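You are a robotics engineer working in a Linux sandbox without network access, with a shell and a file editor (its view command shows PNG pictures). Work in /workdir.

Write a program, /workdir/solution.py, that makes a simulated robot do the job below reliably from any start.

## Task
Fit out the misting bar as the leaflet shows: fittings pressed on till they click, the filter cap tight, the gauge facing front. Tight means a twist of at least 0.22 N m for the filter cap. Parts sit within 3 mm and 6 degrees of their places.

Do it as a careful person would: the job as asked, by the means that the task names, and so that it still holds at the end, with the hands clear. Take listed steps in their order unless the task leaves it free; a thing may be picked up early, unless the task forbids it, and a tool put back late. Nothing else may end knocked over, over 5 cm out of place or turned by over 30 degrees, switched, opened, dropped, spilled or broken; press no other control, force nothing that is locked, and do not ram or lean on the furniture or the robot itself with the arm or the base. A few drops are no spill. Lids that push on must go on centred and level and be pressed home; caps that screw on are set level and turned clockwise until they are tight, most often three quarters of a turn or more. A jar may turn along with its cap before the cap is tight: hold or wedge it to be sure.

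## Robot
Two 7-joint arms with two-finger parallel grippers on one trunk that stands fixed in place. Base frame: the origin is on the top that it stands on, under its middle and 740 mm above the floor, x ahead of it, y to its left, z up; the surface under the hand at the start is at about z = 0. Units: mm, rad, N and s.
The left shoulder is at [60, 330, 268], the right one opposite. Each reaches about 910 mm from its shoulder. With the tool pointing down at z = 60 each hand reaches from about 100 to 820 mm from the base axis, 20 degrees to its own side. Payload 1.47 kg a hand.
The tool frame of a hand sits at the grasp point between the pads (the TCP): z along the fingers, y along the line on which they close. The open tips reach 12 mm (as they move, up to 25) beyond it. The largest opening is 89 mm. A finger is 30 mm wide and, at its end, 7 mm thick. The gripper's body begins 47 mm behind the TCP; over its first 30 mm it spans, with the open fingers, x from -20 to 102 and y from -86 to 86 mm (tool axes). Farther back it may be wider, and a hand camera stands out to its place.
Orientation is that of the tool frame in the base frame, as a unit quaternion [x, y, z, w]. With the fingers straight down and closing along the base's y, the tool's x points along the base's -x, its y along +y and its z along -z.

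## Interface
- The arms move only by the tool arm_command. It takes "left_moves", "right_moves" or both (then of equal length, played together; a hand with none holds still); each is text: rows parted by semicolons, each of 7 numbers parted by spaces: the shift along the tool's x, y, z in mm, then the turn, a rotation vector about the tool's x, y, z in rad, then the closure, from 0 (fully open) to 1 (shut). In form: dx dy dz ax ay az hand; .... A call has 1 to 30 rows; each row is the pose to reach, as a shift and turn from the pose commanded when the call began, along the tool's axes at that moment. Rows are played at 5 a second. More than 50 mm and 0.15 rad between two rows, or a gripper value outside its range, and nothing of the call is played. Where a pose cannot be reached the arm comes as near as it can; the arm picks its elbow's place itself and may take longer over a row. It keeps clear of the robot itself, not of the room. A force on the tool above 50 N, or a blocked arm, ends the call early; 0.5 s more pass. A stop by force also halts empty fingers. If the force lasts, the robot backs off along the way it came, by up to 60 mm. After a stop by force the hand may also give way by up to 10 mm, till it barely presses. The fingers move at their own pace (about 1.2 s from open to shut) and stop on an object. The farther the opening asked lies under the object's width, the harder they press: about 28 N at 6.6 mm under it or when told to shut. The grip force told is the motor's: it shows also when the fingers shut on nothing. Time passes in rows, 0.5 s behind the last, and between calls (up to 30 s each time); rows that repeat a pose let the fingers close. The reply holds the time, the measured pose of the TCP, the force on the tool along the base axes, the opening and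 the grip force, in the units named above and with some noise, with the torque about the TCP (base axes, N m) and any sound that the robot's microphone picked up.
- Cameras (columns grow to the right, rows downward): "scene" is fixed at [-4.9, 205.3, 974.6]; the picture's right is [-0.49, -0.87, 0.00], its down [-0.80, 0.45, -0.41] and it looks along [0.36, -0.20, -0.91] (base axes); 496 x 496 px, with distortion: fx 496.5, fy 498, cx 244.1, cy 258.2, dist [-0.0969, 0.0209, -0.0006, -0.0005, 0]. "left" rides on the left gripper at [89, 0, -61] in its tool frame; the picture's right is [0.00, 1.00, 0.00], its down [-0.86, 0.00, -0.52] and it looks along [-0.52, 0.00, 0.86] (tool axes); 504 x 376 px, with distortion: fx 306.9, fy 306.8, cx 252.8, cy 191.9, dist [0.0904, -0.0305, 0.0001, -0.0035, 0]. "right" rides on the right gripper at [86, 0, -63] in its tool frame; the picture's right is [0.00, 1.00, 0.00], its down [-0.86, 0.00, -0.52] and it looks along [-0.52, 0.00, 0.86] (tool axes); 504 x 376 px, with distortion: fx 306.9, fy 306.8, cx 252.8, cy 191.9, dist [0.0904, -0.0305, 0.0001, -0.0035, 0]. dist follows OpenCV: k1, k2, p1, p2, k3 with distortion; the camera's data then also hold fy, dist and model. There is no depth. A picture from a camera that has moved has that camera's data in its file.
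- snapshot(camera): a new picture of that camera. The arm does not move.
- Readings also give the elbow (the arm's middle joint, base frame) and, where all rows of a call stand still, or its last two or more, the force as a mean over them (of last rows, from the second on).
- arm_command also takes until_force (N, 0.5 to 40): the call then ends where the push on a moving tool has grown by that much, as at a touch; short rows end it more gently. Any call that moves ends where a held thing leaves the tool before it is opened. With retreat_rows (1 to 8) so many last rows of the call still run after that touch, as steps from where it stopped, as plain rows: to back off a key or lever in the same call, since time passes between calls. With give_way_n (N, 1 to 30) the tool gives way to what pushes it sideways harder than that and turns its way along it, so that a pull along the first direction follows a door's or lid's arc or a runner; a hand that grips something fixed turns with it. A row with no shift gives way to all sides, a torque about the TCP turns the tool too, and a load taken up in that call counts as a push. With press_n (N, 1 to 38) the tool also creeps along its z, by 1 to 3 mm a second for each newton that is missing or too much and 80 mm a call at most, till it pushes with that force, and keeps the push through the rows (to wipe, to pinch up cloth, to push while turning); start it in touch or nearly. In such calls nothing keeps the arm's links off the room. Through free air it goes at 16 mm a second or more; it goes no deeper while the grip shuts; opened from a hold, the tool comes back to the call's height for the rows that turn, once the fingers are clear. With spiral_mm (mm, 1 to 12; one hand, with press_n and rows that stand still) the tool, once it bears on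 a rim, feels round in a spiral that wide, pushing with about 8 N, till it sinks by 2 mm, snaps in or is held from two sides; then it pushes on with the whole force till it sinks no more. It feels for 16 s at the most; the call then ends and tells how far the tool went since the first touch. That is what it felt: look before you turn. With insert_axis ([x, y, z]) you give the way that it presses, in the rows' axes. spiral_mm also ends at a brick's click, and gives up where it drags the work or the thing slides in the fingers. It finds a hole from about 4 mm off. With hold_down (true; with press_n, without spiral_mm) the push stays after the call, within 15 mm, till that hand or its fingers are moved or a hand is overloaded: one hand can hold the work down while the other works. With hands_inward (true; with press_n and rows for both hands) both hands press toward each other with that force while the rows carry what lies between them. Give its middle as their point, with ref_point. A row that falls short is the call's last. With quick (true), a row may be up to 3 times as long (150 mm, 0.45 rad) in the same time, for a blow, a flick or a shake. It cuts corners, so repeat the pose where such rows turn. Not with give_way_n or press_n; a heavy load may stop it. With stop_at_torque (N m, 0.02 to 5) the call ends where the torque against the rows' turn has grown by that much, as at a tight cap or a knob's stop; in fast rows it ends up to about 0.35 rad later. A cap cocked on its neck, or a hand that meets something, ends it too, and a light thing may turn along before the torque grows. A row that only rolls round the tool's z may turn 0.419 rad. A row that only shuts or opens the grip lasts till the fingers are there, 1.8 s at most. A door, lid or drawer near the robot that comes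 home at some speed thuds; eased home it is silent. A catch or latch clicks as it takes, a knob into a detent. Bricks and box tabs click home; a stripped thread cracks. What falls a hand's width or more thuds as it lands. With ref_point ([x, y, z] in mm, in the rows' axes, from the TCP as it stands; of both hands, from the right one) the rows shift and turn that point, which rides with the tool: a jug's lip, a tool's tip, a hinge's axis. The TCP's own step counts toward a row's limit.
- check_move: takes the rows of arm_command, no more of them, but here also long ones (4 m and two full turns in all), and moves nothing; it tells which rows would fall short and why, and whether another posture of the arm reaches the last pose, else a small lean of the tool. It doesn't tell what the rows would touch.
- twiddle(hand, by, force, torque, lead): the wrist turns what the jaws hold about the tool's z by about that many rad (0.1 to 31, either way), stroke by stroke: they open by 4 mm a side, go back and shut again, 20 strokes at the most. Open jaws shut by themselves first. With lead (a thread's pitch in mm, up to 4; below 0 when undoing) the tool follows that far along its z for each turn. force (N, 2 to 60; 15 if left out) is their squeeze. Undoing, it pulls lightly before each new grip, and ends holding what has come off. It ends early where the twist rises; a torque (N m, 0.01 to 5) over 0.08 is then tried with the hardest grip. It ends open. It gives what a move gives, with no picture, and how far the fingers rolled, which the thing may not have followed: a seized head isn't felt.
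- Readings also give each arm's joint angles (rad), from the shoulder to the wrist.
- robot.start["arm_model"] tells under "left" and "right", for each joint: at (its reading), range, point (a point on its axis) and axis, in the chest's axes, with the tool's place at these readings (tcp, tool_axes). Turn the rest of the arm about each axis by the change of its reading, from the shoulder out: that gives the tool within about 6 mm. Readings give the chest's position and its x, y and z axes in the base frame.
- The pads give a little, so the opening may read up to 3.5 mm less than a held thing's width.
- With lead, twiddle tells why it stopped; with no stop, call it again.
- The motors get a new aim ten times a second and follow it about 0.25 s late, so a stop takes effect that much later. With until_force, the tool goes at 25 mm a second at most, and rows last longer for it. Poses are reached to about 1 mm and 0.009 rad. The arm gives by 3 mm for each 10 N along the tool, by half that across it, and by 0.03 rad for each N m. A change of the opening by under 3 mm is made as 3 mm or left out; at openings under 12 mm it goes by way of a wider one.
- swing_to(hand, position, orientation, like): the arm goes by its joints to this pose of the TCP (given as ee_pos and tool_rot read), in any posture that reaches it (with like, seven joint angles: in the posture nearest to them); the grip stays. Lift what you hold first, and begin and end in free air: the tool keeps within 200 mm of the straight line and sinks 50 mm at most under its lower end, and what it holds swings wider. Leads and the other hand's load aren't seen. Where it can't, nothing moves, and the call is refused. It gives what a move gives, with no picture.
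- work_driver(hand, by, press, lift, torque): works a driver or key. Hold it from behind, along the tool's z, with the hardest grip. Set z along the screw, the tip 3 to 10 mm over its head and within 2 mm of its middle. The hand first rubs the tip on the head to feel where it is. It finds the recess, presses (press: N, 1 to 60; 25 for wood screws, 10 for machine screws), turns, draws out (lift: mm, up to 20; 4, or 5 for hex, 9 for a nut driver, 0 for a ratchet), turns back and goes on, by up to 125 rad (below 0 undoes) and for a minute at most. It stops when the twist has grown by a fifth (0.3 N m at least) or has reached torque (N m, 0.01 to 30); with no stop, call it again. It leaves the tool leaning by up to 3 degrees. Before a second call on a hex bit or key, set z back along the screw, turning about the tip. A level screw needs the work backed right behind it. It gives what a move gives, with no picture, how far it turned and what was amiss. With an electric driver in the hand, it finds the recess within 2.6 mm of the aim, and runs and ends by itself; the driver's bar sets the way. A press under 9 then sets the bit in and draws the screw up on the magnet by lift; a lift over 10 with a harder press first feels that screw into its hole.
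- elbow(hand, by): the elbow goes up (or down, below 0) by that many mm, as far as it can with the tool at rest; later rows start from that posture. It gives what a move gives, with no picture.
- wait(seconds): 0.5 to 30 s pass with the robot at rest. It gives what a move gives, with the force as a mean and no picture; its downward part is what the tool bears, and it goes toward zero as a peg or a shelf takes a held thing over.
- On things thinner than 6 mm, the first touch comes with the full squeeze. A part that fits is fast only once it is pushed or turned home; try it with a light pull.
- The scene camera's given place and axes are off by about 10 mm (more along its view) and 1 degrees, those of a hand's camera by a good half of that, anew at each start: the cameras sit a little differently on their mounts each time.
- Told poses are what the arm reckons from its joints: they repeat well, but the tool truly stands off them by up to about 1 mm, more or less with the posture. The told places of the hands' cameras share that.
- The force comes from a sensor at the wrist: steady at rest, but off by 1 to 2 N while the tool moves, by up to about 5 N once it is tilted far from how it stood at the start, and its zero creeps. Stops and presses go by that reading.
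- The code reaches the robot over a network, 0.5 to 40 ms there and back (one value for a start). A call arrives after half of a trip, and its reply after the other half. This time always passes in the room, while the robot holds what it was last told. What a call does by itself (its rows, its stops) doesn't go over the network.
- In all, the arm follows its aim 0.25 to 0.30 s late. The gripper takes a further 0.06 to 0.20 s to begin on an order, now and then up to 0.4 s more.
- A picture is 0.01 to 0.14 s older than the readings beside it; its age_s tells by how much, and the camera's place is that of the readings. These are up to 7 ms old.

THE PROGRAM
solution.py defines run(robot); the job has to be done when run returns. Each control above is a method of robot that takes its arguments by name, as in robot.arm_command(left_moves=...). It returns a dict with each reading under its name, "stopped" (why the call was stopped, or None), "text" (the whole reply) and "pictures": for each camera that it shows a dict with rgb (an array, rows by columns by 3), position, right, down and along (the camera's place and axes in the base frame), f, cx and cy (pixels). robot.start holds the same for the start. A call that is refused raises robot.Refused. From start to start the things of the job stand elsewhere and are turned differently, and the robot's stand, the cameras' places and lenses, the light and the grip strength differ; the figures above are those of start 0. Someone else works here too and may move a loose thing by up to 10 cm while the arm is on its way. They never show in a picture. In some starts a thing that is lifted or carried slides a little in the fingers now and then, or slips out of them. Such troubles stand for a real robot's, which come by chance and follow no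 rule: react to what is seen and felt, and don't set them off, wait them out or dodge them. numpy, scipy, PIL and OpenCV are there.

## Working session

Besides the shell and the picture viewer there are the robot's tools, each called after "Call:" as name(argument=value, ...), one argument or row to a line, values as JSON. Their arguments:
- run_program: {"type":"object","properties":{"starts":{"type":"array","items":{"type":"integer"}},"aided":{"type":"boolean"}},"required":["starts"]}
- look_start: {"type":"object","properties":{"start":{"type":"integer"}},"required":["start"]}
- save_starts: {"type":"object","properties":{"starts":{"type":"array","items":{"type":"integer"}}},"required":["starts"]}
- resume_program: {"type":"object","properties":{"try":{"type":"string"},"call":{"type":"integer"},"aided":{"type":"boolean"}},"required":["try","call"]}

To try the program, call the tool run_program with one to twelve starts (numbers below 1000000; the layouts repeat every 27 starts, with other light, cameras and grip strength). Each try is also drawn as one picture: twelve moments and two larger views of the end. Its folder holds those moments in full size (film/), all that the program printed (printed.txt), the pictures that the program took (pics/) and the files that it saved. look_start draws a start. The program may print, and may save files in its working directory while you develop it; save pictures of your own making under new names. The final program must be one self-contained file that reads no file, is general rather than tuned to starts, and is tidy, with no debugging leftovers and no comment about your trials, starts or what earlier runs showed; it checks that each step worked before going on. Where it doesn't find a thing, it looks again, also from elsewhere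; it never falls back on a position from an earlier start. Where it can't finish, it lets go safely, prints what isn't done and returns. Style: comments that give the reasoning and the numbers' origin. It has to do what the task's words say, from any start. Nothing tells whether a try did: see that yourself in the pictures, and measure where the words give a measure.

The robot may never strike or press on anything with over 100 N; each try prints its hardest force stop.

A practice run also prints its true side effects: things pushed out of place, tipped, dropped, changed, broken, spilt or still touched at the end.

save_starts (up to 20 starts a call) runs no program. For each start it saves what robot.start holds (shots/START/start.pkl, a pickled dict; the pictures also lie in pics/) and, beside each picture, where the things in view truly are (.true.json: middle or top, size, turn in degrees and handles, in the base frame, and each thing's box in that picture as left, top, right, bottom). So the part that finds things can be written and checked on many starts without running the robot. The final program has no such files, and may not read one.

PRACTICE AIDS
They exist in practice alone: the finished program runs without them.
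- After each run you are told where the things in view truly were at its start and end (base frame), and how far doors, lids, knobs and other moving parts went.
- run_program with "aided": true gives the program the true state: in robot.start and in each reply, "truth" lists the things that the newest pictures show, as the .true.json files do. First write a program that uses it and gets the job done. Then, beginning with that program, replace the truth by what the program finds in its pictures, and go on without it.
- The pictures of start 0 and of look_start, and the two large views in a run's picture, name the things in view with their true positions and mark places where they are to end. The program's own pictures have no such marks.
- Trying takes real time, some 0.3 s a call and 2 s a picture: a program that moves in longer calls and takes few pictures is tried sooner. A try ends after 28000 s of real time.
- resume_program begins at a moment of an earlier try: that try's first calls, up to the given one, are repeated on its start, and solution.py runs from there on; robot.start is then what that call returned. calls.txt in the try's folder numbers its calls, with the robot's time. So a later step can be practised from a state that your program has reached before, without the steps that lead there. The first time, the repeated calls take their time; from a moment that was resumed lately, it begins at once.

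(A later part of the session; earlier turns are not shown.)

```bash
cd /workdir && cat src/c_vision.py
```

```text
# --------------------------------------------------------------------------------------
# Seeing. Pictures become maps of how well each pixel fits each colour of the kit; a thing
# is located by laying its outline on the edges of these maps in several pictures at once.
# --------------------------------------------------------------------------------------


def ramp(value, zero, one):
    return np.clip((value - zero) / (one - zero), 0, 1)


TABLE_TINT = np.array([-0.18, 0.16])  # the table's log ratios of red and blue to green, in white light


def colour_maps(rgb, casts):
    """Membership from 0 to 1 in each colour. Log ratios to green don't change with shade;
    the ramps lie in the gaps between the materials' measured ratios. `casts` gathers the
    camera's colour cast from its first pictures, which look down on the table from high up."""
    level = np.log(cv2.GaussianBlur(rgb.astype(np.float32), (0, 0), 0.6) + 8)
    u, v = level[..., 0] - level[..., 1], level[..., 2] - level[..., 1]
    if len(casts) < 9:  # whatever the cast, the table is the bluest wide area in them
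        table = np.abs(v - u + 0.03 - np.percentile(v - u, 85)) < 0.12
        casts.append([np.median(u[table]), np.median(v[table])] - TABLE_TINT)
    cast = np.float32(np.median(casts, 0))
    u, v, light = u - cast[0], v - cast[1], level.max(-1)
    light = light - np.median(light)
    gold, redness, blueness = -u - v, u + 0.5 * v, v + 0.4 * u
    grey = ramp(np.hypot(u - 0.035, v + 0.055), 0.19, 0.12)  # warmed by light from the boards
    warm = ramp(u, -0.15, 0) * ramp(redness, 0.35, 0.2)
    maps = {
        "red": ramp(redness, 0.22, 0.42),
        "yellow": warm * ramp(gold, 0.35, 0.7),
        "brass": warm * ramp(gold, 0.17, 0.29) * ramp(gold, 1.0, 0.7),
        "green": ramp(gold, 0.25, 0.55) * ramp(u, 0, -0.2),
        "blue": ramp(blueness, 0.15, 0.27) * ramp(u, 0.2, 0.05),
        "white": grey * ramp(light, -0.3, 0.1),
        "metal": grey,
        "steel": grey,
        "black": ramp(light, -0.45, -0.85) * ramp(np.hypot(u, v), 0.45, 0.25),
        "wood": warm * ramp(v, -0.1, -0.18) * ramp(gold, 0.35, 0.22) * ramp(u - 0.2 * light, 0.3, 0.2),
        "rack": warm * ramp(u - 0.2 * light, 0.17, 0.27) * ramp(gold, 0.28, 0.18),
        "table": ramp(v - u, 0.08, 0.2) * ramp(blueness, 0.27, 0.15),
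        "none": np.zeros_like(u),
    }
    return np.uint8(np.stack([maps[c] for c in COLOURS]) * 255)


def sample(image, pixels):
    """Bilinear look-up at pixels (rows, columns, 2); zero outside the picture."""
    return cv2.remap(image, pixels.astype(np.float32), None, cv2.INTER_LINEAR).astype(np.float32)


class View:
    """A picture of a hand's camera, taken while that hand or the other one is the `worker`.
    `open` marks the pixels that no hand or load hides, `past_fingers` those that may show the load."""

    def __init__(self, picture, hand, worker):
        self.hand, self.tool, self.told = hand, worker.pose, told_camera(picture)
        self.rgb = np.ascontiguousarray(picture["rgb"])
        self.maps = colour_maps(self.rgb, hand.casts)
        self.focal = np.array([picture["f"], picture.get("fy", picture["f"])])
        self.centre = np.array([picture["cx"], picture["cy"]])
        self.lens = np.asarray(picture.get("dist", np.zeros(5)), float)
        self.open = np.zeros(self.rgb.shape[:2], np.uint8)
        self.open[2:-2, 2:-2] = 255
        # More is left out round the fingers while the camera's place on the hand is still uncertain.
        for corners in finger_corners(hand.gap)[[0, 1, 2, 4, 5, 6]]:
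            self.cover(self.open, carry(hand.pose, swollen(corners, 0 if hand.calibrated else 9)))
        self.past_fingers = self.open.copy()
        near_side = np.sign(carry(inverse(self.tool), self.eye)[1])
        for corners in hand_corners(worker.gap) if worker is not hand else ():
            for image in [self.open] + [self.past_fingers] * int(near_side * corners[:, 1].mean() > -1):
                self.cover(image, carry(self.tool, swollen(corners, 1)))
        for piece in worker.part.shape.pieces if worker.part else ():
            self.cover(self.open, carry(self.tool @ worker.grasp, swollen(piece.corners, 2)))

    @property
    def camera(self):
        return self.told @ self.hand.correction

    @property
    def eye(self):
        return self.camera[:3, 3]

    def project(self, points):
        local = carry(inverse(self.camera), points)
        # Points far outside the field of view are held at its rim, where the lens model still holds.
        flat = np.clip(local[..., :2] / np.maximum(local[..., 2:], 1e-3), -1.3, 1.3)
        x, y = flat[..., 0], flat[..., 1]
        k1, k2, p1, p2, k3 = self.lens
        square = x * x + y * y
        radial = 1 + square * (k1 + square * (k2 + square * k3))
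        bent = np.stack([x * radial + 2 * p1 * x * y + p2 * (square + 2 * x * x),
                         y * radial + 2 * p2 * x * y + p1 * (square + 2 * y * y)], -1)
        return bent * self.focal + self.centre

    def cover(self, image, corners):
        """Blanks the outline of a convex solid."""
        if carry(inverse(self.camera), corners)[:, 2].min() > 5:
            cv2.fillConvexPoly(image, cv2.convexHull(np.int32(np.round(self.project(corners)))), 0)

    def without(self, others):
        """This view, less the pixels that other things account for, save those that a part may lie on."""
        view = copy.copy(self)
        view.open = self.open.copy()
        for other in others:
            for piece in (piece for piece in other.shape.pieces if not other.flat or piece.corners[:, 2].max() > RACK_TOP):
                self.cover(view.open, carry(other.pose, piece.corners))
        return view

    def of_load(self, part, stand, others):
        """This view in the worker's tool frame, for the part that it holds; None if the stand
        doesn't show. The camera is put where the stand in this very picture says it is, which
        takes out the errors of both arms. Whatever else has the part's colour is left out."""
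        seen = fit([self], stand.shape, stand.pose, SIGHTED, others)
        if agreement([self], stand.shape, seen, others)[0] < MATCHED:
            return None
        view, alike = copy.copy(self), set(part.shape.colours) - {"black", "none"}
        view.open, view.told = self.past_fingers.copy(), stand.pose @ inverse(seen) @ self.told
        for other in (stand, *others):
            for piece in (piece for piece in other.shape.pieces if piece.colour in alike):
                view.cover(view.open, carry(other.pose, swollen(piece.corners, 1.5)))
        view.told = inverse(self.tool) @ view.told
        return view

    def colour_at(self, colours, pixels):
        """Membership of each pixel (nearest look-up) in its colour, and whether it is in view."""
        rows, columns = self.open.shape
        u = np.clip(pixels[..., 0] + 0.5, 0, columns - 1).astype(int)
        v = np.clip(pixels[..., 1] + 0.5, 0, rows - 1).astype(int)
        return self.maps[colours, v, u] / 255, self.open[v, u] > 0


def struck(shape, eye, points, reach, colours=None):
    """Whether the line from the eye through each point, `reach` times as long, meets a piece
    (of the point's colour, if colours are given). All in the shape's frame."""
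    rays = (points - eye) * reach
    towards = shape.middles - eye
    along = np.clip(rays @ towards.T / dot(rays, rays)[:, None], 0, 1)
    near = dot(towards, towards) - 2 * along * (rays @ towards.T) + along ** 2 * dot(rays, rays)[:, None] < shape.radii ** 2
    ray, piece = np.nonzero(near if colours is None else near & (colours[:, None] == shape.colours))
    height = (shape.planes[..., :3] @ eye + shape.planes[..., 3])[piece]
    rate = (shape.planes[piece, :, :3] @ rays[ray, :, None])[..., 0]
    share = -height / np.where(np.abs(rate) < 1e-9, 1e-9, rate)
    enter = np.where(rate < -1e-9, share, 0).max(1, initial=0)
    leave = np.where(rate >= -1e-9, share, 1).min(1, initial=1)
    result = np.zeros(len(points), bool)
    result[ray[enter < leave]] = True
    return result


class Outline:
    """The points of a shape's outline that a view shows, with the way out of it at each."""

    def __init__(self, view, shape, frame, others=()):
        self.view = view
        eye = carry(inverse(frame), view.eye)
        sight = shape.points - eye
        facing = dot(shape.normals, sight[:, None])
        colours = shape.colours[shape.owner]
        rim = np.flatnonzero((facing[:, 0] * facing[:, 1] < 0) & (colours != "none"))
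        points, colours = shape.points[rim], colours[rim]
        out = unit(np.cross(shape.tangents[rim], sight[rim]))
        out *= np.sign(dot(out, shape.normals[rim].sum(1)))[:, None]
        # A point counts if nothing hides it, and if no piece of its own colour lies beside it.
        lifted = points + 0.1 * out - 0.4 * unit(sight[rim])
        beside = points + out * length(sight[rim])[:, None] * 1.5 / view.focal[0]
        shown = ~struck(shape, eye, lifted, 1) & ~struck(shape, eye, beside, 2, colours)
        self.whole = shown.sum()
        for other in others:
            into = inverse(other.pose)
            shown &= ~struck(other.shape, carry(into, view.eye), carry(into @ frame, lifted), 0.99)
        shown &= view.colour_at(0, view.project(carry(frame, points)))[1]
        self.points, self.out = points[shown], out[shown]
        self.colours = np.array([COLOURS.index(c) for c in colours[shown]], int)
        self.pieces = shape.owner[rim][shown]

    def match(self, frame, reach):
        """Searches `reach` pixels in and out for the edge at which each point's colour ends.
        Returns the points, their pixels per mm of motion, the edges' offsets and their clarity."""
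        view = self.view
        points, out = carry(frame, self.points), self.out @ frame[:3, :3].T
        pixels = view.project(points)
        way = view.project(points + 0.1 * out) - pixels
        offsets = np.arange(-reach - 2, reach + 2.1, 0.5)
        line = pixels[:, None] + unit(way)[:, None] * offsets[:, None]
        member = np.zeros(line.shape[:2], np.float32)
        for colour in np.unique(self.colours):
            member[self.colours == colour] = sample(view.maps[colour], line[self.colours == colour]) / 255
        rgb, in_view = sample(view.rgb, line), sample(view.open, line) > 250
        # The colour must end within 2 px of the edge; the picture's own slope then places it finely.
        ending = np.maximum(member[:, :-8] - member[:, 8:], 0) * (in_view[:, :-8] & in_view[:, 8:])
        slope = length(rgb[:, 6:-2] - rgb[:, 2:-6])
        offsets = offsets[4:-4]
        rating = ending * np.sqrt(slope) * np.exp(-0.5 * (offsets / reach) ** 2)
        best, row = rating.argmax(1), np.arange(len(points))
        near = np.abs(offsets - offsets[best, None]) <= 1.5
        peak = np.maximum(slope - 0.7 * (slope * near).max(1, keepdims=True), 0) * near + 1e-6 * near
        clarity = ending[row, best] * ramp(slope[row, best], 4, 14)
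        return points, out * 10 * length(way)[:, None], peak @ offsets / peak.sum(1), clarity


FREE = np.array([8, 8, 8, 0.4, 0.4, 0.4])  # how far a first guess may be off: mm and rad, along the base axes
RESTING = np.array([8, 8, 0.2, 1e-3, 1e-3, 0.4])  # the same for a part that rests on a level surface
FLAT = np.array([15, 15, 1e-3, 1e-6, 1e-6, 0.1])  # and for a large thing that stands flat on the table
SIGHTED = np.array([2, 2, 1, 0.003, 0.003, 0.006])  # how far a known thing may seem off through an arm's own errors
IN_HAND = np.array([3, 1.2, 3, 0.04, 0.1, 0.04])  # a part between the pads, along the tool's axes
MATCHED = 0.24  # the least agreement of a thing that is there; an empty place matches about 0.1 by chance


def outlines(views, shape, frame, others=()):
    found = [Outline(view, shape, frame, others) for view in views]
    return [o for o in found if len(o.points) >= 6]


def edge_equations(outline, frame, reach, pivot):
    """The weighted rows that tie a small motion about the pivot to the edges found."""
    points, rate, offset, clarity = outline.match(frame, reach)
    weight = np.sqrt(clarity / (1 + (offset / (0.35 * reach)) ** 2))
    # The errors of one picture go together, so its points count as 30 at the most.
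    weight *= np.sqrt(min(1, 30 / len(points))) / 0.4
    return np.hstack([rate, np.cross(points - pivot, rate)]) * weight[:, None], offset * weight


def fit(views, shape, frame, spread=FREE, others=(), reaches=(6, 4, 3, 2)):
    """Moves a shape till its outline lies on the edges (Gauss-Newton). `spread` tells how
    far it is likely to be from the pose given."""
    moved = np.zeros(6)
    for reach in reaches:
        seen = outlines(views, shape, frame, others)
        for _ in range(2 if seen else 0):
            pivot = carry(frame, shape.middle)
            rows, offsets = (np.concatenate(part) for part in zip(*(edge_equations(o, frame, reach, pivot) for o in seen)))
            rows = rows * spread
            step = np.linalg.solve(rows.T @ rows + np.eye(6), rows.T @ offsets - moved)
            moved += step
            frame = about(pivot, spread * step) @ frame
    return frame


def agreement(views, shape, frame, others=()):
    """The share of a shape's visible outline that lies on an edge of the right colour, and
    how many whole outlines the pictures show between them."""
    shares, weights = [], []
    for outline in outlines(views, shape, frame, others):
        _, _, offset, clarity = outline.match(frame, 3)
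        # Bare steel often mirrors what lies beside it, so a missing edge there says little.
        trust = np.where(outline.colours == COLOURS.index("steel"), 0.3, 1)
        shares.append(np.average(np.sqrt(clarity) * np.exp(-0.5 * (offset / 1.2) ** 2), weights=trust))
        weights.append(len(offset) / outline.whole)
    # A quarter of a picture of no agreement is counted in, so that a glimpse proves little.
    return np.dot(shares, weights) / (sum(weights) + 0.25), sum(weights)


TABLE = (80, -650), (640, 780)  # the corners of the area in which the job's things may be
MOUNT = np.array([8, 8, 8, 0.012, 0.012, 0.012])  # how far a camera may sit off its told place, by the task's figures


def reconcile(hand, sightings, thing):
    """A first guess at a camera's true place, from the poses that single pictures give a thing."""
    first = levelled(sightings[0][1])
    pixels = np.array([view.project(carry(frame, thing.shape.middles)) for view, frame in sightings])

    def misfit(moved):
        hand.correction, thing.pose = twist(moved[:6] * MOUNT), first @ twist(moved[6:] * FLAT)
        seen = np.array([view.project(carry(thing.pose, thing.shape.middles)) for view, _ in sightings])
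        return np.r_[(seen - pixels).ravel() / 5, moved]

    misfit(least_squares(misfit, np.zeros(12), loss="soft_l1").x)


def calibrate(hand, views, things, reaches=(8, 5, 3, 2, 2)):
    """Finds the camera's true place on its hand together with the poses of flat-standing
    things: only the right place makes pictures from different sides agree."""
    size = 6 * len(things)
    spread = np.r_[np.tile(FLAT, len(things)), MOUNT]
    moved = np.r_[np.zeros(size), step_of(hand.correction)] / spread
    for reach in reaches:
        seen = [(k, o) for k, t in enumerate(things) for o in outlines(views, t.shape, t.pose)]
        for _ in range(3):
            normal, right = np.eye(size + 6), -moved
            for k, outline in seen:
                thing, view = things[k], outline.view
                rows, offsets = edge_equations(outline, thing.pose, reach, thing.middle)
                full = np.zeros((len(rows), size + 6))
                full[:, 6 * k:6 * k + 6] = rows
                if view.hand is hand:
                    about_eye = np.hstack([rows[:, :3], rows[:, 3:] + np.cross(thing.middle - view.eye, rows[:, :3])])
                    full[:, size:] = -about_eye @ np.kron(np.eye(2), view.camera[:3, :3])
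                full *= spread
                normal, right = normal + full.T @ full, right + full.T @ offsets
            step = np.linalg.solve(normal, right)
            moved, step = moved + step, (step * spread).reshape(-1, 6)
            for thing, own in zip(things, step):
                thing.pose = about(thing.middle, own) @ thing.pose
            hand.correction = hand.correction @ twist(step[-1])


def patches(views, mark, low, high):
    """The places where the pictures agree on a patch of colour, the most telling first."""
    colour, width, height = mark
    xs, ys = (np.arange(low[k], high[k], width / 5) for k in (0, 1))
    points = np.stack(np.meshgrid(xs, ys, [height], indexing="ij"), -1)[:, :, 0]
    total, seen = 0, 0.5
    for view in views:
        member, shown = view.colour_at(COLOURS.index(colour), view.project(points))
        total, seen = total + member * shown, seen + shown
    share = total / seen
    # A patch of the right width stands out from its surroundings; a wide area does not.
    rating = cv2.GaussianBlur(share, (0, 0), 1.5) - 0.8 * cv2.GaussianBlur(share, (0, 0), 6)
    peaks = (rating == cv2.dilate(rating, np.ones((9, 9)))) & (rating > 0.07) & (seen > 1)
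    return points[peaks][np.argsort(-rating[peaks])]


def sight_stand(view, stand):
    """The stand's pose by one picture of a camera that is not yet calibrated, and its agreement.
    The three coloured rings stand evenly in a row; the fit may also move it up, down and askew."""
    found = [patches([view], (colour, 22, 50), *TABLE)[:8] for colour in RISERS]
    green, yellow, red = (places[k] for places, k in zip(found, grid(*[np.arange(len(places)) for places in found])))
    misfit = length(green + red - 2 * yellow) + 0.5 * np.abs(length(red - green) - RINGS["red"] + RINGS["green"])
    frames = [pose(yellow[k] * [1, 1, 0]) @ turn(UP, heading(red[k] - green[k])) @ pose((-RINGS["yellow"], -ROW, 0))
              for k in np.argsort(misfit)[:3] if misfit[k] < 25]
    frames = [fit([view], stand.shape, frame, FLAT + [0, 0, 10, 0.012, 0.012, 0], (), (12, 8, 5, 3, 2)) for frame in frames]
    return max(((frame, agreement([view], stand.shape, frame)[0]) for frame in frames), key=lambda f: f[1], default=(None, 0))


def colour_score(views, thing, frames):
    """How well each pose puts the thing's inside on its colours and its shell off them."""
    means = []
    for spots in (thing.inside, thing.shell):
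        # Much of a large thing is out of view; were that counted against it, it would be drawn into view.
        points, total, seen = carry(frames, spots[:, :3]), 0.22 * thing.flat, 0.3
        for view in views:
            member, shown = view.colour_at(spots[:, 3].astype(int), view.project(points))
            total, seen = total + member * shown, seen + shown
        counted = (frames[..., 2:3, 2] < 0.96) | (spots[:, 2] > thing.spigot - 1)  # an upright spigot is hidden
        means.append(dot(total / seen, counted) / counted.sum(-1))
    return means[0] - 0.5 * means[1]


def hovering(part, frames, space):
    """How far each pose floats over what lies under it. Upright on a rack, a spigot is in a hole."""
    points = carry(frames, part.shape.corners[::2])
    height = (points[..., 2] - space.ground(points)).min(-1)
    racked = (frames[..., 2, 2] > 0.96) & (space.ground(frames[..., :3, 3]) == RACK_TOP)
    return height + part.spigot * racked


def buried(thing, frame, others):
    """Whether a thing in this pose would reach well into another, as the leaflet's drawings would."""
    points = carry(frame, thing.shape.corners[::3] * 0.8 + thing.shape.middle * 0.2)
    return any(np.mean(o.shape.depth(carry(inverse(o.pose), points)).max(1) > 0.5) > 0.15
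               for o in others if thing.flat or o.name != "board")


def apart(thing, frame, other):
    """How far the ends of a thing's axis (of a flat thing: its corners) lie apart in two poses,
    or else the rim of a dial, which is the same after half a turn."""
    marks = thing.shape.corners if thing.flat else thing.shape.middle * [[0], [2]]
    rim = 21 * length(np.cross(frame[:3, 1], other[:3, 1])) * (thing.name == "gauge")
    return max(length(carry(frame, marks) - carry(other, marks)).max(), rim)


def rough_poses(views, thing, mark, place, space):
    """Climbs toward the best colour score from many orientations at a patch, each by 30
    random steps at a time. Returns every climber's score and pose."""
    frames = turn(UP, thing.yaws)
    if not thing.flat:
        frames = np.concatenate([frames @ turn(X, 90 * DEG), turn(UP, np.arange(7) * np.pi / 7), frames[:1] @ turn(Y, np.pi)])
    spots = thing.inside[thing.inside[:, 3] == COLOURS.index(mark[0]), :3]
    frames = pose((place - carry(frames, RANDOM.choice(spots, 30))) * [1, 1, 0], frames[:, None, :3, :3])
    size = length(thing.shape.corners - thing.shape.middle).max()
    stir = max(mark[1], 18) * np.r_[0.15, 0.15, 0, np.array([not thing.flat, not thing.flat, 1]) * 0.15 / size]
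    for scale in (1, 1, 0.7, 0.5, 0.3, 0):
        frames = frames.reshape(-1, 4, 4)
        if not thing.flat:
            frames = raised(frames, -hovering(thing, frames, space))
        scores = colour_score(views, thing, frames).reshape(-1, 30)
        best = frames[30 * np.arange(len(scores)) + scores.argmax(1)]
        steps = RANDOM.normal(size=(len(best), 30, 6)) * stir * scale * (np.arange(30) > 0)[:, None]
        frames = about(carry(best, thing.shape.middle)[:, None], steps) @ best[:, None]
    return list(zip(scores.max(1), best))


def facing_views(views, place, count):
    """The pictures that show a place largest."""
    showing = [v for v in views if v.colour_at(0, v.project(place[None]))[1][0]]
    return sorted(showing, key=lambda v: length(v.eye - place))[:count]


def merit(views, thing, frame, others):
    """How sure it is that a thing stands in a pose: by its edges, its colours and its footing."""
    score = (agreement(views, thing.shape, frame, others)[0] + colour_score(views, thing, frame)) / 2
    if not thing.flat:
        space = Space(others)
        score -= 0.03 * max(abs(hovering(thing, frame, space)) - 3, 0) + space.covered(carry(frame, thing.shape.middle[None]))[0]
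    # Seen from above, a part looks much the same on its head, but seldom stands so.
    return score - buried(thing, frame, others) - (frame[2, 2] < -0.5) * (0.3 if thing.squat else 0.06)


def laid_down(part, frame, space):
    """The nearest pose in which a part rests on what lies under it, which tells its tilt
    better than pictures from above do. None if there is none, as when an edge props it up."""
    downs = part.rests @ frame[:3, :3].T
    down, middle = downs[downs[:, 2].argmin()], carry(frame, part.shape.middle)
    frame = about(middle, np.r_[0, 0, 0, swivel(down, -UP)]) @ frame
    height = hovering(part, frame, space)
    level = space.ground(carry(frame, part.shape.corners)).max() == space.ground(middle)
    return raised(frame, -height) if level and abs(height) < 5 and angle(down, -UP) < 30 * DEG else None


def settle(views, thing, frame, others, quick=False):
    """Refines a rough pose; returns it with its merit."""
    reaches = thing.reaches[:-2] if quick else thing.reaches
    frame = fit(views, thing.shape, frame, FLAT if thing.flat else FREE, others, reaches)
    score = merit(views, thing, frame, others)
    resting = None if thing.flat else laid_down(thing, frame, Space(others))
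    if resting is not None:
        resting = fit(views, thing.shape, resting, RESTING, others, reaches[-2:])
        rested = merit(views, thing, resting, others)
        if rested > score - 0.08:  # a free fit always does a little better
            return resting, rested
    return frame, score


def in_racks(views, part, others):
    """A part's poses in the two likeliest holes of the racks, where little of it shows from above."""
    holes = [board.pose @ raised(pose(hole), -part.spigot) for board in others if board.name == "board" for hole in RACK_HOLES]
    likeliest = np.argsort(-colour_score(views, part, np.array(holes)))[:2]
    return [holes[k] @ turn(UP, roll) for k in likeliest for roll in part.rolls[:2]]


def search(views, thing, others, guess=None, low=TABLE[0], high=TABLE[1]):
    """The best pose for a thing, as guessed or else within an area, and its merit."""
    others = [t for t in others if t.pose is not None and t is not thing]
    views = [view.without(others) for view in views]
    space = Space(others)
    rough = []
    for mark in thing.marks:
        places = patches(views, mark, low, high)
        for place in places[(space.round_points(places) > 0) & ~space.covered(places)][:3]:
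            near = views if thing.flat else facing_views(views, place, 6)
            rough += [(score, frame, near) for score, frame in rough_poses(near, thing, mark, place, space)
                      if not buried(thing, frame, others)]
    # Colours tell the place well but the orientation poorly: the edges decide among the best.
    distinct = [] if guess is None else [(guess, views)]
    for frame in in_racks(views, thing, others) if thing.spigot else ():
        if near := facing_views(views, carry(frame, thing.shape.middle), 6):
            distinct.append((frame, near))
    for score, frame, near in sorted(rough, key=lambda r: -r[0]):
        if len(distinct) < 14 and all(apart(thing, frame, other) > 8 for other, _ in distinct):
            distinct.append((frame, near))
    tried = sorted(((*settle(near, thing, frame, others, quick=True), near) for frame, near in distinct), key=lambda t: -t[1])
    return max((settle(near, thing, frame, others) for frame, _, near in tried[:3]), key=lambda f: f[1], default=(None, 0))


def locate_load(views, part, grasp):
    """Where a held part is in the tool's frame, and its agreement. Besides the grasp given,
    the best of many slides and swivels along the pads are tried."""
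    x, z, tilt = grid(np.arange(-12, 13, 3), np.arange(-12, 13, 3), np.arange(-40, 41, 10) * DEG)
    starts = about((0, 0, 18), np.column_stack([x, 0 * x, z, 0 * x, tilt, 0 * x])) @ grasp
    frames = [fit(views, part.shape, start, IN_HAND) for start in (grasp, *starts[np.argsort(-colour_score(views, part, starts))[:4]])]
    scores = [agreement(views, part.shape, frame)[0] - 0.004 * apart(part, frame, grasp) for frame in frames]
    return frames[np.argmax(scores)], max(scores)


def doubt(views, shape, frame):
    """How far across its axis a held part's foot may be off, by the edges found: one sigma, in mm."""
    rows = np.vstack([np.diag(1 / IN_HAND), *(edge_equations(o, frame, 2, frame[:3, 3])[0] for o in outlines(views, shape, frame))])
    across = frame[:3, :2]
    return np.sqrt(np.linalg.eigvalsh(across.T @ np.linalg.inv(rows.T @ rows)[:3, :3] @ across)[-1])


def choose_rack(views, board):
    """Gives a board the rack, long or short, that the pictures show on it."""
    shapes = [board_shape(rack_length) for rack_length in RACK_LENGTHS]
    fits = [(shape, fit(views, shape, board.pose @ turn(UP, half), FLAT, (), (8, 5, 3))) for shape in shapes for half in (0, np.pi)]
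    board.shape, board.pose = max(fits, key=lambda found: agreement(views, *found)[0])


def needle_contrast(view, face):
    """How much darker than its flanks the line is on which a dial's needle rests: from the
    hub down to the left. `face` has its origin in the middle of that side of the gauge."""
    along, aside, right, up = np.meshgrid(np.arange(0, 13), [0, -5, 5], np.arange(-2, 2.1, 0.5), np.arange(-2, 2.1), indexing="ij")
    points = np.stack([right + (aside - along) * 0.707, up - (aside + along) * 0.707, 0 * up], -1)
    pixels = view.project(carry(face, points.reshape(-1, 3))).reshape(13 * 3, -1, 2)
    level = np.log(sample(view.rgb, pixels)[..., 1] + 8).reshape(13, 3, -1)
    return np.max(np.median(level[:, 1:].min(1) - level[:, 0], 0))


def find_clutter(views, known):
    """Whatever else is large and stands on the table, as balls: a block of 16 mm cells from
    which every cell is carved away through which a picture shows the table. Over 200 mm from
    the job's things there is no need to go, so there what was not seen counts as taken."""
    cells = np.stack(np.meshgrid(np.arange(70, 660, 16), np.arange(-800, 800, 16), np.arange(8, 280, 16), indexing="ij"), -1)
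    seen, bare = np.zeros((2, *cells.shape[:3]))
    for view in views:
        member, shown = view.colour_at(COLOURS.index("table"), view.project(cells))
        seen, bare = seen + shown, bare + member * shown
    room = Space(known, floor=-np.inf).round_points(cells[:, :, 0].reshape(-1, 3)).reshape(cells.shape[:2])
    solid = (bare < 0.8) & ((seen >= 2) | (room[..., None] > 200))
    # Loose parts are under 64 mm wide and so don't count.
    solid[..., 0] = ndimage.binary_opening(solid[..., 0] & (room > 25), np.ones((4, 4)))
    solid = np.logical_and.accumulate(solid, axis=2)
    skin = solid & ~ndimage.binary_erosion(solid, border_value=1)
    skin[..., [0, -1]] = solid[..., [0, -1]]  # the bottom keeps a search off a cloth's pattern
    clutter = Thing("clutter", Shape([drum("none", -2, -1, 1)], np.insert(cells[skin], 3, 13, axis=1)), [])
    clutter.pose = pose()
    return clutter
```

```bash
cd /workdir && cat src/d_space.py src/e_hand.py
```

```text
# --------------------------------------------------------------------------------------
# Keeping clear. A light thing is pushed away without any force stop, so every pose and
# path is checked against a model of the hand and of everything that was seen.
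# --------------------------------------------------------------------------------------

WIDEST = 88.8
PAD_HALF, PAD_LENGTH = 15.0, 37.0


def tip_reach(gap):
    """How far the fingertips stand beyond the TCP: they swing on an arc (found by touch)."""
    return np.interp(gap, [0, 20, 40, 60, WIDEST], [25.2, 26.1, 25.2, 22.1, 13.1])


def fingertip(gap):
    """The middle of the inner edge of the fingertip on the tool's +y side."""
    gap = np.asarray(gap, float)
    return np.stack([0 * gap, gap / 2, tip_reach(gap)], -1)


# A finger's pad, its backing, its link and its knuckle, as (low, high) from that edge.
FINGER_BOXES = np.array([((-15.5, 0, -PAD_LENGTH), (15.5, 6.5, 0)), ((-8.5, 0, -41), (8.5, 13, -7)),
                         ((-15, 1, -53), (15, 32, -39)), ((-16, 1, -92), (16, 51, -51))])


def finger_corners(gap):
    """The corners of both fingers' boxes in the tool frame: (..., box, corner, 3)."""
    one = np.array([box_corners(*box) for box in FINGER_BOXES]) + fingertip(gap)[..., None, None, :]
    return np.concatenate([one, one * [1, -1, 1]], -3)


# Palm, body, the block at its back, camera, camera stalk and wrist, each 3 mm over size.
BODY_BOXES = np.array([((-25, -55, -78), (34, 55, -42)), ((-40, -55, -153), (40, 55, -72)),
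                       ((-61, -18, -121), (-30, 18, -75)), ((69, -16, -100), (113, 16, -59)),
                       ((33, -16, -128), (92, 16, -88)), ((-42, -53, -200), (42, 53, -150))], float)
BODY_CORNERS = np.vstack([box_corners(*box) for box in BODY_BOXES])
HAND_BALLS = np.array(rod((0, 0, -150), (0, 0, -90), 64) + rod((0, -62, -45), (0, 62, -45), 36) + rod((0, -35, 0), (0, 35, 0), 28)
                      + rod((50, 0, -105), (92, 0, -80), 30))  # the same more roughly, for the other arm
HAND_BOX = np.array([(-61, -96, -200), (113, 96, 27)], float)


def hand_corners(gap):
    return np.concatenate([finger_corners(gap), BODY_CORNERS.reshape(-1, 8, 3)])


WRIST = (0, 0, -247)  # where the last two joints' axes pass each other, in the tool frame

# The arms' own columns with the berth that the robot keeps round them (probed with check_move:
# it bulges above the foot), and the mast between them: its foot, the plate on that, and its rod.
COLUMNS = np.array([(60., 330, 0), (60, -330, 0)])
COLUMN_BALLS = np.array([(0, 0, 0, 65), (0, 0, 62, 86), *rod(125 * UP, 290 * UP, 73)])
ROBOT_BALLS = np.vstack([*moved_balls(pose(COLUMNS), COLUMN_BALLS), rod((0, 0, 0), (0, 0, 45), 50), rod((0, 13, 95), (63, 13, 95), 15),
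                         rod((0, -13, 95), (63, -13, 95), 15), rod((0, 0, 100), (-150, 0, 700), 30)])
NO_BALLS = np.zeros((0, 4))
HOVER = 70.0  # the way down to a thing that is planned for


def backed(tools, height):
    """The tool's pose that far up on its way to or from a thing. The way is straight up, but
    beside a column's foot it first slants outward, along the pads, to get round the bulge."""
    away = (tools[..., :3, 3] - COLUMNS[(tools[..., 1, 3] < 0).astype(int)]) * [1, 1, 0]
    slant = 0.45 * min(height, 30) * ((length(away) < 140) & (tools[..., 2, 3] < 45))
    across = tools[..., :3, 1]
    away = unit(away) - across * dot(unit(away), across)[..., None]
    return pose(away * slant[..., None]) @ raised(tools, height)


def room_between(sets, others):
    """The room between each set of balls (sets, balls, 4) and some other balls."""
    room = np.full(len(sets), np.inf)
    for k in range(sets.shape[1] if len(others) else 0):
        centres = sets[:, k, :3]
        square = dot(centres, centres)[:, None] - 2 * centres @ others[:, :3].T + dot(others[:, :3], others[:, :3])
        room = np.minimum(room, (np.sqrt(np.abs(square)) - others[:, 3]).min(-1) - sets[:, k, 3])
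    return room


class Space:
    """The obstacles of the moment, in the base frame. The other arm gets 20 mm of padding,
    without which the robot refuses to pass it."""

    def __init__(self, things, balls=ROBOT_BALLS, floor=0.0, arm=NO_BALLS):
        things = [t for t in things if t.pose is not None]
        self.things, self.fixed, self.floor, self.arm = things, balls, floor, arm
        self.balls = np.vstack([balls, arm + [0, 0, 0, 20]] + [moved_balls(t.pose, t.shape.balls) for t in things])
        self.slabs = [(inverse(t.pose @ frame), low, high) for t in things for frame, low, high in t.shape.slabs]

    def kinds(self):
        """The floor, the things and the robot, each as a space of its own."""
        return Space([], NO_BALLS, self.floor), Space(self.things, NO_BALLS, -np.inf), Space([], self.fixed, -np.inf, self.arm)

    def from_flats(self, points):
        """Distance from points to the table and the slabs."""
        room = points[..., 2] - self.floor
        for into, low, high in self.slabs:
            room = np.minimum(room, box_distance(carry(into, points), low, high))
        return room

    def ground(self, points):
        """The height of the table, board, rack or plate under each point. Their outermost
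        3 mm don't count, or a part that lies against one would seem to lie on it."""
        height = np.zeros(points.shape[:-1])
        for into, low, high in self.slabs:
            if into[2, 2] > 0.99 and high[2] <= RACK_TOP:
                flat = carry(into, points)[..., :2]
                height = np.maximum(height, high[2] * ((flat > low[:2] + 3) & (flat < high[:2] - 3)).all(-1))
        return height

    def from_balls(self, balls):
        return room_between(balls, self.balls)

    def round_balls(self, balls):
        """The room left round each set of balls."""
        return np.minimum((self.from_flats(balls[..., :3]) - balls[..., 3]).min(-1), self.from_balls(balls))

    def round_points(self, points):
        return self.round_balls(np.insert(points, 3, 0, axis=1)[:, None])

    def covered(self, points):
        """Whether some obstacle stands on the table right under each point."""
        return self.from_balls(np.insert(points * [1, 1, 0] + 8 * UP, 3, 0, axis=1)[:, None]) < -1

    def under_hand(self, tools, gap):
        """The room between the hand, at each tool pose, and the table and the slabs."""
        fingers = finger_corners(np.broadcast_to(gap, len(tools))).reshape(len(tools), 64, 3)
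        return np.minimum(*(self.from_flats(carry(tools, corners)).min(-1) for corners in (fingers, BODY_CORNERS)))

    def beside_hand(self, tools, gap, enough=30.0):
        """The room between the hand and the obstacles' balls, counted up to `enough`."""
        room, places = np.full(len(tools), float(enough)), tools[:, :3, 3]
        extent = places.min(0, initial=np.inf), places.max(0, initial=-np.inf)
        balls = self.balls[box_distance(self.balls[:, :3], *extent) - self.balls[:, 3] < 215 + enough]  # the hand's length
        points = carry(inverse(tools), balls[:, :3])
        tool, ball = np.nonzero(box_distance(points, *HAND_BOX) - balls[:, 3] < enough)
        points = points[tool, ball]
        points[:, 1] = np.abs(points[:, 1])
        from_tip = points - fingertip(np.broadcast_to(gap, len(tools))[tool])
        gaps = [box_distance(points, *box) for box in BODY_BOXES] + [box_distance(from_tip, *box) for box in FINGER_BOXES]
        np.minimum.at(room, tool, np.min(gaps, 0) - balls[ball, 3])
        return room

    def round_hand(self, tools, gap):
        return np.minimum(self.under_hand(tools, gap), self.beside_hand(tools, gap))


SWIVELS = [0, -0.5, 0.5, -1, 1]  # the third joint's angles that are tried


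class Chain:
    """An arm's kinematics, from the joint axes that the robot tells at the start."""

    def __init__(self, model, chest):
        self.at = np.array(model["at"])
        self.low, self.high = np.array(model["range"]).T
        self.points = carry(chest, model["point"] + [model["tcp"]])
        self.axes = unit(np.array(model["axis"]) @ chest[:3, :3].T)
        self.tool = chest[:3, :3] @ Rotation.from_matrix(np.transpose(model["tool_axes"])).as_matrix()
        self.shoulder = self.points[0]
        self.crosses = np.array([np.cross(np.eye(3), axis) for axis in self.axes])

    def forward(self, joints):
        """Tool poses, and the points and axes of the joints, for a stack of postures."""
        change = (joints - self.at)[..., None, None]
        turns = np.eye(3) + np.sin(change) * self.crosses + (1 - np.cos(change)) * (self.crosses @ self.crosses)
        axes, place = np.eye(3), np.tile(self.shoulder, (len(joints), 1))
        places, lines = [], []
        for j in range(7):
            axes = axes @ turns[:, j]
            places.append(place)
            lines.append(axes @ self.axes[j])
            place = place + axes @ (self.points[j + 1] - self.points[j])
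        return pose(place, axes @ self.tool), np.stack(places, 1), np.stack(lines, 1)

    def solve(self, tools, joints):
        """Damped Newton steps to the tool poses. The third joint keeps the elbow's swivel."""
        joints, error = joints.copy(), np.ones(len(joints))
        live = np.arange(len(joints))
        for _ in range(30):
            reached, places, lines = self.forward(joints[live])
            swing = Rotation.from_matrix(tools[live, :3, :3] @ np.swapaxes(reached[:, :3, :3], 1, 2)).as_rotvec()
            miss = np.hstack([(tools[live, :3, 3] - reached[:, :3, 3]) / 300, swing])  # 300 mm count as 1 rad
            error[live] = np.abs(miss).max(1)
            rates = np.concatenate([np.cross(lines, reached[:, None, :3, 3] - places) / 300, lines], 2)
            rates[:, 2] = 0
            step = (rates @ np.linalg.solve(np.swapaxes(rates, 1, 2) @ rates + 1e-3 * np.eye(6), miss[..., None]))[..., 0]
            joints[live] += step / np.maximum(1, 2 * np.abs(step).max(1, keepdims=True))
            live = live[error[live] > 3e-4]
            if not len(live):
                break
        joints[:, ::2] = (joints[:, ::2] + np.pi) % (2 * np.pi) - np.pi
        return joints, error < 2e-3

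    def strain(self, joints):
        """How awkward postures are: near a limit, folded, stretched or with a straight wrist.
        The wrist never bends backward, as the robot won't swing a load through that change."""
        spare, wrist = np.minimum(joints - self.low, self.high - joints), joints[:, 5]
        cost = (0.6 * np.abs(joints[:, 2]) + 5 * np.maximum(0.45 - spare, 0).sum(1)
                + 5 * np.maximum(0.6 - wrist, 0) + 3 * np.maximum(np.abs(joints[:, 3] - 1.85) - 0.85, 0))
        return np.where((spare.min(1) < 0.08) | (wrist < 0.3) | (joints[:, 3] < 0.65), np.inf, cost)

    def link_balls(self, joints):
        """Balls round the elbow, the forearm and the wrist."""
        tools, places, _ = self.forward(joints)
        elbow, wrist, flange = places[:, 3], places[:, 5], places[:, 6]
        centres = [elbow + (wrist - elbow) * share for share in np.linspace(0, 1, 6)]
        centres += [flange, carry(tools, (0, 0, -200)), carry(tools, (0, 0, -250))]
        radii = np.broadcast_to([[75.], [70], [65], [65], [65], [65], [48], [48], [58]], (len(joints), 9, 1))
        return np.concatenate([np.stack(centres, 1), radii], 2)

    def upper_balls(self, joints):
        """Balls round the shoulder's housing, which stands out to the inner side, and round the
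        upper arm, which rises from there."""
        _, places, lines = self.forward(joints)
        housing = self.shoulder + 78 * lines[:, 1] * self.axes[0, 2]
        knee = housing + 0.3 * (places[:, 2] - self.shoulder)
        centres = np.concatenate([np.linspace(housing, knee, 3, endpoint=False), np.linspace(knee, places[:, 2], 6)])
        return np.insert(np.swapaxes(centres, 0, 1), 3, 58, axis=2)

    def unfolded(self, joints):
        """The room between the hand and its own upper arm."""
        upper, hand = self.upper_balls(joints)[:, None], moved_balls(self.forward(joints)[0], HAND_BALLS)[:, :, None]
        return (length(hand[..., :3] - upper[..., :3]) - hand[..., 3] - upper[..., 3]).min((1, 2), initial=np.inf)

    def room(self, joints, space):
        """The room round the links. The upper arm has only the other arm and its own hand to fear."""
        upper = np.minimum(room_between(self.upper_balls(joints), space.arm), self.unfolded(joints))
        return np.where(upper < 0, upper, space.round_balls(self.link_balls(joints)))

    def arm_balls(self, joints):
        """The whole arm as the other one has to avoid it."""
        return np.vstack([self.upper_balls(joints[None])[0], self.link_balls(joints[None])[0], moved_balls(self.tool_at(joints), HAND_BALLS)])

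    def postures(self, tools, space, rise=0.0):
        """For each tool pose the easiest posture, at the top of a rise from it, and its strain."""
        count = len(SWIVELS)
        index, swivels = grid(np.arange(len(tools)), SWIVELS)
        joints = np.zeros((len(index), 7))
        joints[:, 2], joints[:, 3], joints[:, 5] = swivels, 1.9, 1.3
        joints[:, 0] = self.axes[0, 2] * heading(carry(tools, WRIST)[index] - self.shoulder) - 0.6 * joints[:, 2]
        joints[:, 6] = step_of(inverse(self.forward(joints)[0]) @ tools[index])[:, 5] * self.roll_sense()
        cost = np.zeros(len(index))
        for height in sorted({0.0, rise}):
            live = np.flatnonzero(np.isfinite(cost))
            if not len(live):
                break
            solved, reached = self.solve(backed(tools[index[live]], height), joints[live])
            jumped = np.abs(solved - joints[live]).max(1) > 1.2
            joints[live] = solved
            cost[live] = np.where(reached & ~(jumped & (height > 0)), np.maximum(cost[live], self.strain(solved)), np.inf)
            live = np.flatnonzero(np.isfinite(cost))
            room = self.room(joints[live], space)
            cost[live] += np.where(room > 3, np.maximum(25 - room, 0) / 30, np.inf)
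        best = cost.reshape(-1, count).argmin(1) + np.arange(len(tools)) * count
        return joints[best], cost[best]

    def perch(self, joints, height):
        """The posture that a straight rise from the one given leads to, as far as it is easy."""
        tool = self.forward(joints[None])[0]
        for rise in np.linspace(0, height, 2 + int(max(height, 0) / 30))[1:] if height > 0 else ():
            solved, reached = self.solve(raised(tool, rise), joints[None])
            if not reached[0] or self.unfolded(solved)[0] < 0 or self.strain(solved)[0] > self.strain(joints[None])[0] + 1:
                break
            joints = solved[0]
        return joints

    def tool_at(self, joints):
        return self.forward(joints[None])[0][0]

    def roll_sense(self):
        return np.sign(self.axes[6] @ self.tool[:, 2])


# --------------------------------------------------------------------------------------
# Moving a hand.
# --------------------------------------------------------------------------------------


BERTH = 20.0  # the room that is kept on the way through free air
LOOKING_DOWN = leaning_tools(circle(12), np.array([0, 17, 34]) * DEG, circle(6))
LOOKING_ACROSS = leaning_tools(circle(18), np.array([25, 37, 50]) * DEG, circle(12))


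def told_camera(picture):
    axes = np.column_stack([picture["right"], picture["down"], picture["along"]])
    return pose(picture["position"], Rotation.from_matrix(axes).as_matrix())


class Hand:
    """One arm with its gripper and camera. `link.reply` holds the newest readings."""

    def __init__(self, side, link):
        self.side, self.link, self.robot = side, link, link.robot
        start = link.reply
        chest = pose(start["chest position"], np.transpose(start["chest axes"]))
        self.chain = Chain(link.robot.start["arm_model"][side], chest)
        self.outward = np.sign(self.chain.shoulder[1])
        self.commanded, self.opening = self.pose, WIDEST  # what was last asked for
        self.trail = []  # the postures that it has swung from since it left its rest
        self.part, self.grasp = None, None  # what it holds, and that part's pose in the tool frame
        self.taken, self.hold, self.origin = None, None, None  # what it last went for, how, and from where
        self.aim, self.mishaps = self.pose, []  # the pose it last made for, and those that failed
        self.mount = inverse(self.pose) @ told_camera(start["pictures"][side])
        self.correction = pose()  # from the camera's told place to its true one
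        self.calibrated, self.casts = False, []

    def reading(self, name):
        return np.array(self.link.reply[f"{self.side}_{name}"], float)

    @property
    def pose(self):
        return pose(self.reading("ee_pos"), Rotation.from_quat(self.reading("tool_rot")).as_matrix())

    @property
    def joints(self):
        return self.reading("joint angles")

    @property
    def gap(self):
        return float(self.reading("finger_gap"))

    @property
    def force(self):
        return self.reading("contact_force")

    @property
    def torque(self):
        """About the vertical."""
        return self.reading("wrist_torque")[2]

    @property
    def foot_height(self):
        """The height of the lowest point of what it holds."""
        return np.inf if self.part is None else carry(self.pose @ self.grasp, self.part.shape.corners)[:, 2].min()

    def order(self, control, **arguments):
        """Calls a control and returns why it stopped, unless what was held has gone."""
        stopped = self.link.call(control, **arguments)["stopped"]
        if self.part is not None and self.opening == 0 and self.gap < min(self.hold.width - 5, 8):
            part, self.part = self.part, None
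            part.whereabouts = self.pose[:3, 3]
            raise Slipped(f"the {part.name} slipped out")
        return stopped

    def play(self, steps, **options):
        """Plays rows of shifts and turns along the tool's axes; returns why they stopped."""
        closure = np.clip(1 - self.opening / WIDEST, 0, 1)
        rows = ";".join(" ".join(f"{v:.4f}" for v in (*step, closure)) for step in steps)
        stopped = self.order("arm_command", **{f"{self.side}_moves": rows}, **options)
        self.commanded = self.pose if stopped or "ref_point" in options else self.commanded @ twist(steps[-1])
        return stopped

    def rows_to(self, target, stride):
        """Rows count from the commanded pose. Where the hand has not followed that as closely
        as it does in free air, they are reckoned from where it is."""
        lag = step_of(inverse(self.commanded) @ self.pose)
        step = step_of(inverse(self.commanded if length(lag[:3]) < 1.5 and length(lag[3:]) < 0.015 else self.pose) @ target)
        count = int(np.clip(np.ceil(max(length(step[:3]) / stride, length(step[3:]) / 0.12)), 1, 30))
        return np.outer(np.arange(1, count + 1) / count, step)

    def glide(self, target, stride=40.0):
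        """A straight move through free air."""
        stopped = self.play(self.rows_to(target, stride))
        if stopped or length(self.pose[:3, 3] - target[:3, 3]) > 5:
            raise Setback(f"the {self.side} hand did not get there: {stopped or 'out of reach'}")

    def feel(self, target, force, stride=3.0):
        """A slow straight move that ends at a touch; returns whether there was one."""
        return bool(self.play(self.rows_to(target, stride), until_force=force))

    def shift(self, by, rows=1, **options):
        """A step along the base axes from the commanded pose, for use under load."""
        step = np.r_[self.pose[:3, :3].T @ by, 0, 0, 0]
        return self.play(np.outer(np.arange(1, rows + 1) / rows, step), **options)

    def roll(self, by, sink=0.0, pace=0.12, **options):
        """Turns the hand about its own axis, by `pace` rad a row, while it advances along it."""
        rows = int(abs(by) / pace) + 1
        return self.play(np.outer(np.arange(1, rows + 1) / rows, [0, 0, sink, 0, 0, by]), **options)

    def swivel(self, by, pivot, **options):
        """Turns the hand about the vertical through a pivot."""
        rows = int(abs(by) / 0.12) + 1
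        return self.play(np.outer(np.arange(1, rows + 1) / rows, np.r_[0, 0, 0, by * self.pose[2, :3]]),
                         ref_point=carry(inverse(self.pose), pivot).tolist(), **options)

    def grip(self, opening):
        if abs(opening - self.opening) > 0.5:
            self.opening = opening
            self.play(np.zeros((1, 6)))

    def lower(self, target, force=6.0):
        """A straight move toward things, slow enough to stop at one that was not seen."""
        if self.feel(target, force, 25.0) or length(self.pose[:3, 3] - target[:3, 3]) > 5:
            raise Setback(f"something is in the {self.side} hand's way")

    def rise(self, height):
        """Straight up by that much, or as far as the arm goes with ease. The way up from a
        thing, which was planned for, is gone in any case."""
        easy = self.chain.tool_at(self.chain.perch(self.joints, height))[2, 3] - self.chain.tool_at(self.joints)[2, 3]
        height = max(easy, min(height, HOVER - 20))
        if height > 5 and self.play(self.rows_to(raised(self.pose, height), 40)):
            raise Setback(f"the {self.side} hand was stopped on its way up")

    def relax(self):
        """Takes back the arm's push: the pose that it has given way to becomes the one asked for."""
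        self.play([step_of(inverse(self.commanded) @ self.pose)])

    def room(self, tools, space):
        """The room round the hand and what it holds."""
        room = space.round_hand(tools, self.gap)
        return room if self.part is None else np.minimum(room, space.round_balls(moved_balls(tools @ self.grasp, self.part.shape.balls)))

    def clear_swings(self, way, space, berth=BERTH):
        """Whether there is room for swinging through these postures."""
        stretches = zip([self.joints, *way], way)
        joints = np.vstack([np.linspace(start, stop, 3 + int(np.abs(stop - start).max() / 0.1)) for start, stop in stretches])
        tools = self.chain.forward(joints)[0]
        # The two ends are what they are, but with the distance from them the room has to grow.
        growth = 0.1 * length(tools[:, None, :3, 3] - tools[[0, -1], :3, 3]) - 4
        rooms = (np.minimum(self.room(tools, kind), self.chain.room(joints, kind)) for kind in space.kinds())
        return all(np.all(room >= np.minimum(berth, (room[[0, -1]] + growth).min(1))) for room in rooms)

    def legs(self, start, stop):
        """The stops that a swing needs, since the robot keeps within 200 mm of the straight
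        line and sinks 50 mm at most."""
        places = self.chain.forward(np.linspace(start, stop, 21))[0][:, :3, 3]
        line = places[-1] - places[0]
        share = np.clip((places - places[0]) @ line / max(line @ line, 1e-6), 0, 1)
        if length(places - places[0] - np.outer(share, line)).max() < 160 and places[:, 2].min() > places[[0, -1], 2].min() - 35:
            return [stop]
        return self.legs(start, (start + stop) / 2) + self.legs((start + stop) / 2, stop)

    def tucked(self, joints):
        """A high, elbow-up posture, fingers down, that faces the same way as the one given."""
        wrist = self.chain.forward(joints[None])[1][0, 5] - self.chain.shoulder
        return np.array([self.chain.axes[0, 2] * heading(wrist), -0.5, 0, 1.95, 0, np.pi - 1.45, joints[6]])

    def ways_round(self, goal, space):
        """Postures to go by: none, then ever higher ones, then chance ones near those."""
        first, last = self.tucked(self.joints), self.tucked(goal)
        between = (first + last) / 2
        yield from [[], [(2 * between + self.joints + goal) / 4], [between], [first], [last], [first, last]]
        for _ in range(60):
            vias = [first, last] + RANDOM.uniform(0, 0.6, (2, 1)) * [self.joints - first, goal - last] + RANDOM.normal(0, 0.25, (2, 7))
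            vias[:, 1] = np.maximum(vias[:, 1], -0.8)  # leaning farther back, the robot picks a posture of its own
            tools = self.chain.forward(vias)[0]
            if np.isfinite(self.chain.strain(vias)).all() and tools[:, 2, 3].min() > 200 and self.room(tools, space).min() > BERTH:
                yield list(vias)

    def travel(self, goal, space):
        """Swings to a posture; returns whether there was a way that the robot accepts."""
        refusals = 0
        for way in self.ways_round(goal, space):
            if refusals < 5 and self.clear_swings([*way, goal], space):
                try:
                    for stretch in zip([self.joints, *way], [*way, goal]):
                        for joints in self.legs(*stretch):
                            self.swing(joints)
                    return True
                except self.robot.Refused:
                    refusals += 1
        return False

    def swing(self, joints):
        if np.abs(joints - self.joints).max() < 0.01:
            return
        tool, start = self.chain.tool_at(joints), self.joints
        try:
            stopped = self.order("swing_to", hand=self.side, position=tool[:3, 3].tolist(), like=joints.tolist(),
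                                 orientation=Rotation.from_matrix(tool[:3, :3]).as_quat().tolist())
            self.commanded = self.pose if stopped else tool
        except self.robot.Refused:
            if self.part is None:
                raise
            stopped = self.steer(joints)
        self.trail.append(start)
        if stopped:
            raise Setback(f"the {self.side} hand's swing was stopped: {stopped}")

    def steer(self, joints):
        """With a load the robot refuses some swings that are clear. Plain rows then take the
        tool along the same path, in batches that turn it by well under half a turn."""
        tools = self.chain.forward(np.linspace(self.joints, joints, 200))[0]
        steps = step_of(inverse(tools[:-1]) @ tools[1:])
        progress = np.cumsum(np.maximum(length(steps[:, :3]) / 30, length(steps[:, 3:]) / 0.09))
        tools = tools[[*np.flatnonzero(np.diff(progress // 1)) + 1, -1]]
        for first in range(0, len(tools), 15):
            batch = tools[first:first + 15]
            stopped = self.play(step_of(inverse(self.commanded) @ batch))
            if stopped or length(self.pose[:3, 3] - batch[-1, :3, 3]) > 10:
                return stopped or "out of reach"

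    def step_back(self, space):
        """Undoes the last swing, which needs less room than a new way; returns whether that could be done."""
        if not self.trail or not self.clear_swings(self.trail[-1:], space, 4):
            return False
        self.swing(self.trail[-1])
        del self.trail[-2:]
        return True

    def viewpoints(self, tools, target, distances, space, dislike):
        """The best postures, with the tool in one of these orientations, from which the camera
        sees a point; `dislike` rates lines of sight."""
        # The target is put 9 degrees off the picture's middle, on the side away from the fingers.
        sights = (tools @ self.mount)[:, :3, :3] @ unit([0, -0.16, 1])
        which, distance = grid(range(len(tools)), distances)
        tools, cost = tools[which], dislike(sights)[which] + distance / 100
        tools[:, :3, 3] = target - sights[which] * distance[:, None] - tools[:, :3, :3] @ self.mount[:3, 3]
        good = np.flatnonzero(np.isfinite(cost))
        good = good[self.room(tools[good], space) >= BERTH]
        joints, strain = self.chain.postures(tools[good], space)
        cost = cost[good] + strain + 0.25 * np.abs(joints - self.joints).max(1)
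        return [joints[k] for k in np.argsort(cost)[:5] if np.isfinite(cost[k])]

    def as_obstacle(self, joints):
        """Balls round the arm in a posture and round what it holds."""
        load = moved_balls(self.chain.tool_at(joints) @ self.grasp, self.part.shape.balls) if self.part else NO_BALLS
        return np.vstack([self.chain.arm_balls(joints), load])

    def rest_posture(self):
        """Curled up and turned to the back, which leaves the other arm most room."""
        return np.array([self.chain.axes[0, 2] * self.outward * 155 * DEG, -0.1, 0, 1.85, 0, 2.1, self.joints[6]])

    def distrust(self, tools):
        """A cost for poses like those in which things went wrong before."""
        cost = np.zeros(len(tools))
        for failed in self.mishaps:
            change = step_of(inverse(failed) @ tools)
            cost += 4 * np.exp(-(length(change[:, :3]) / 50) ** 2 - (length(change[:, 3:]) / (25 * DEG)) ** 2)
        return cost


class Link:
    """Passes calls to the robot and keeps the newest readings and sounds."""

    def __init__(self, robot):
        self.robot, self.reply, self.sounds = robot, robot.start, []

    def call(self, name, **arguments):
        self.reply = getattr(self.robot, name)(**arguments)
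        if self.reply.get("heard"):
            self.sounds.append(str(self.reply["heard"]))
        return self.reply
```

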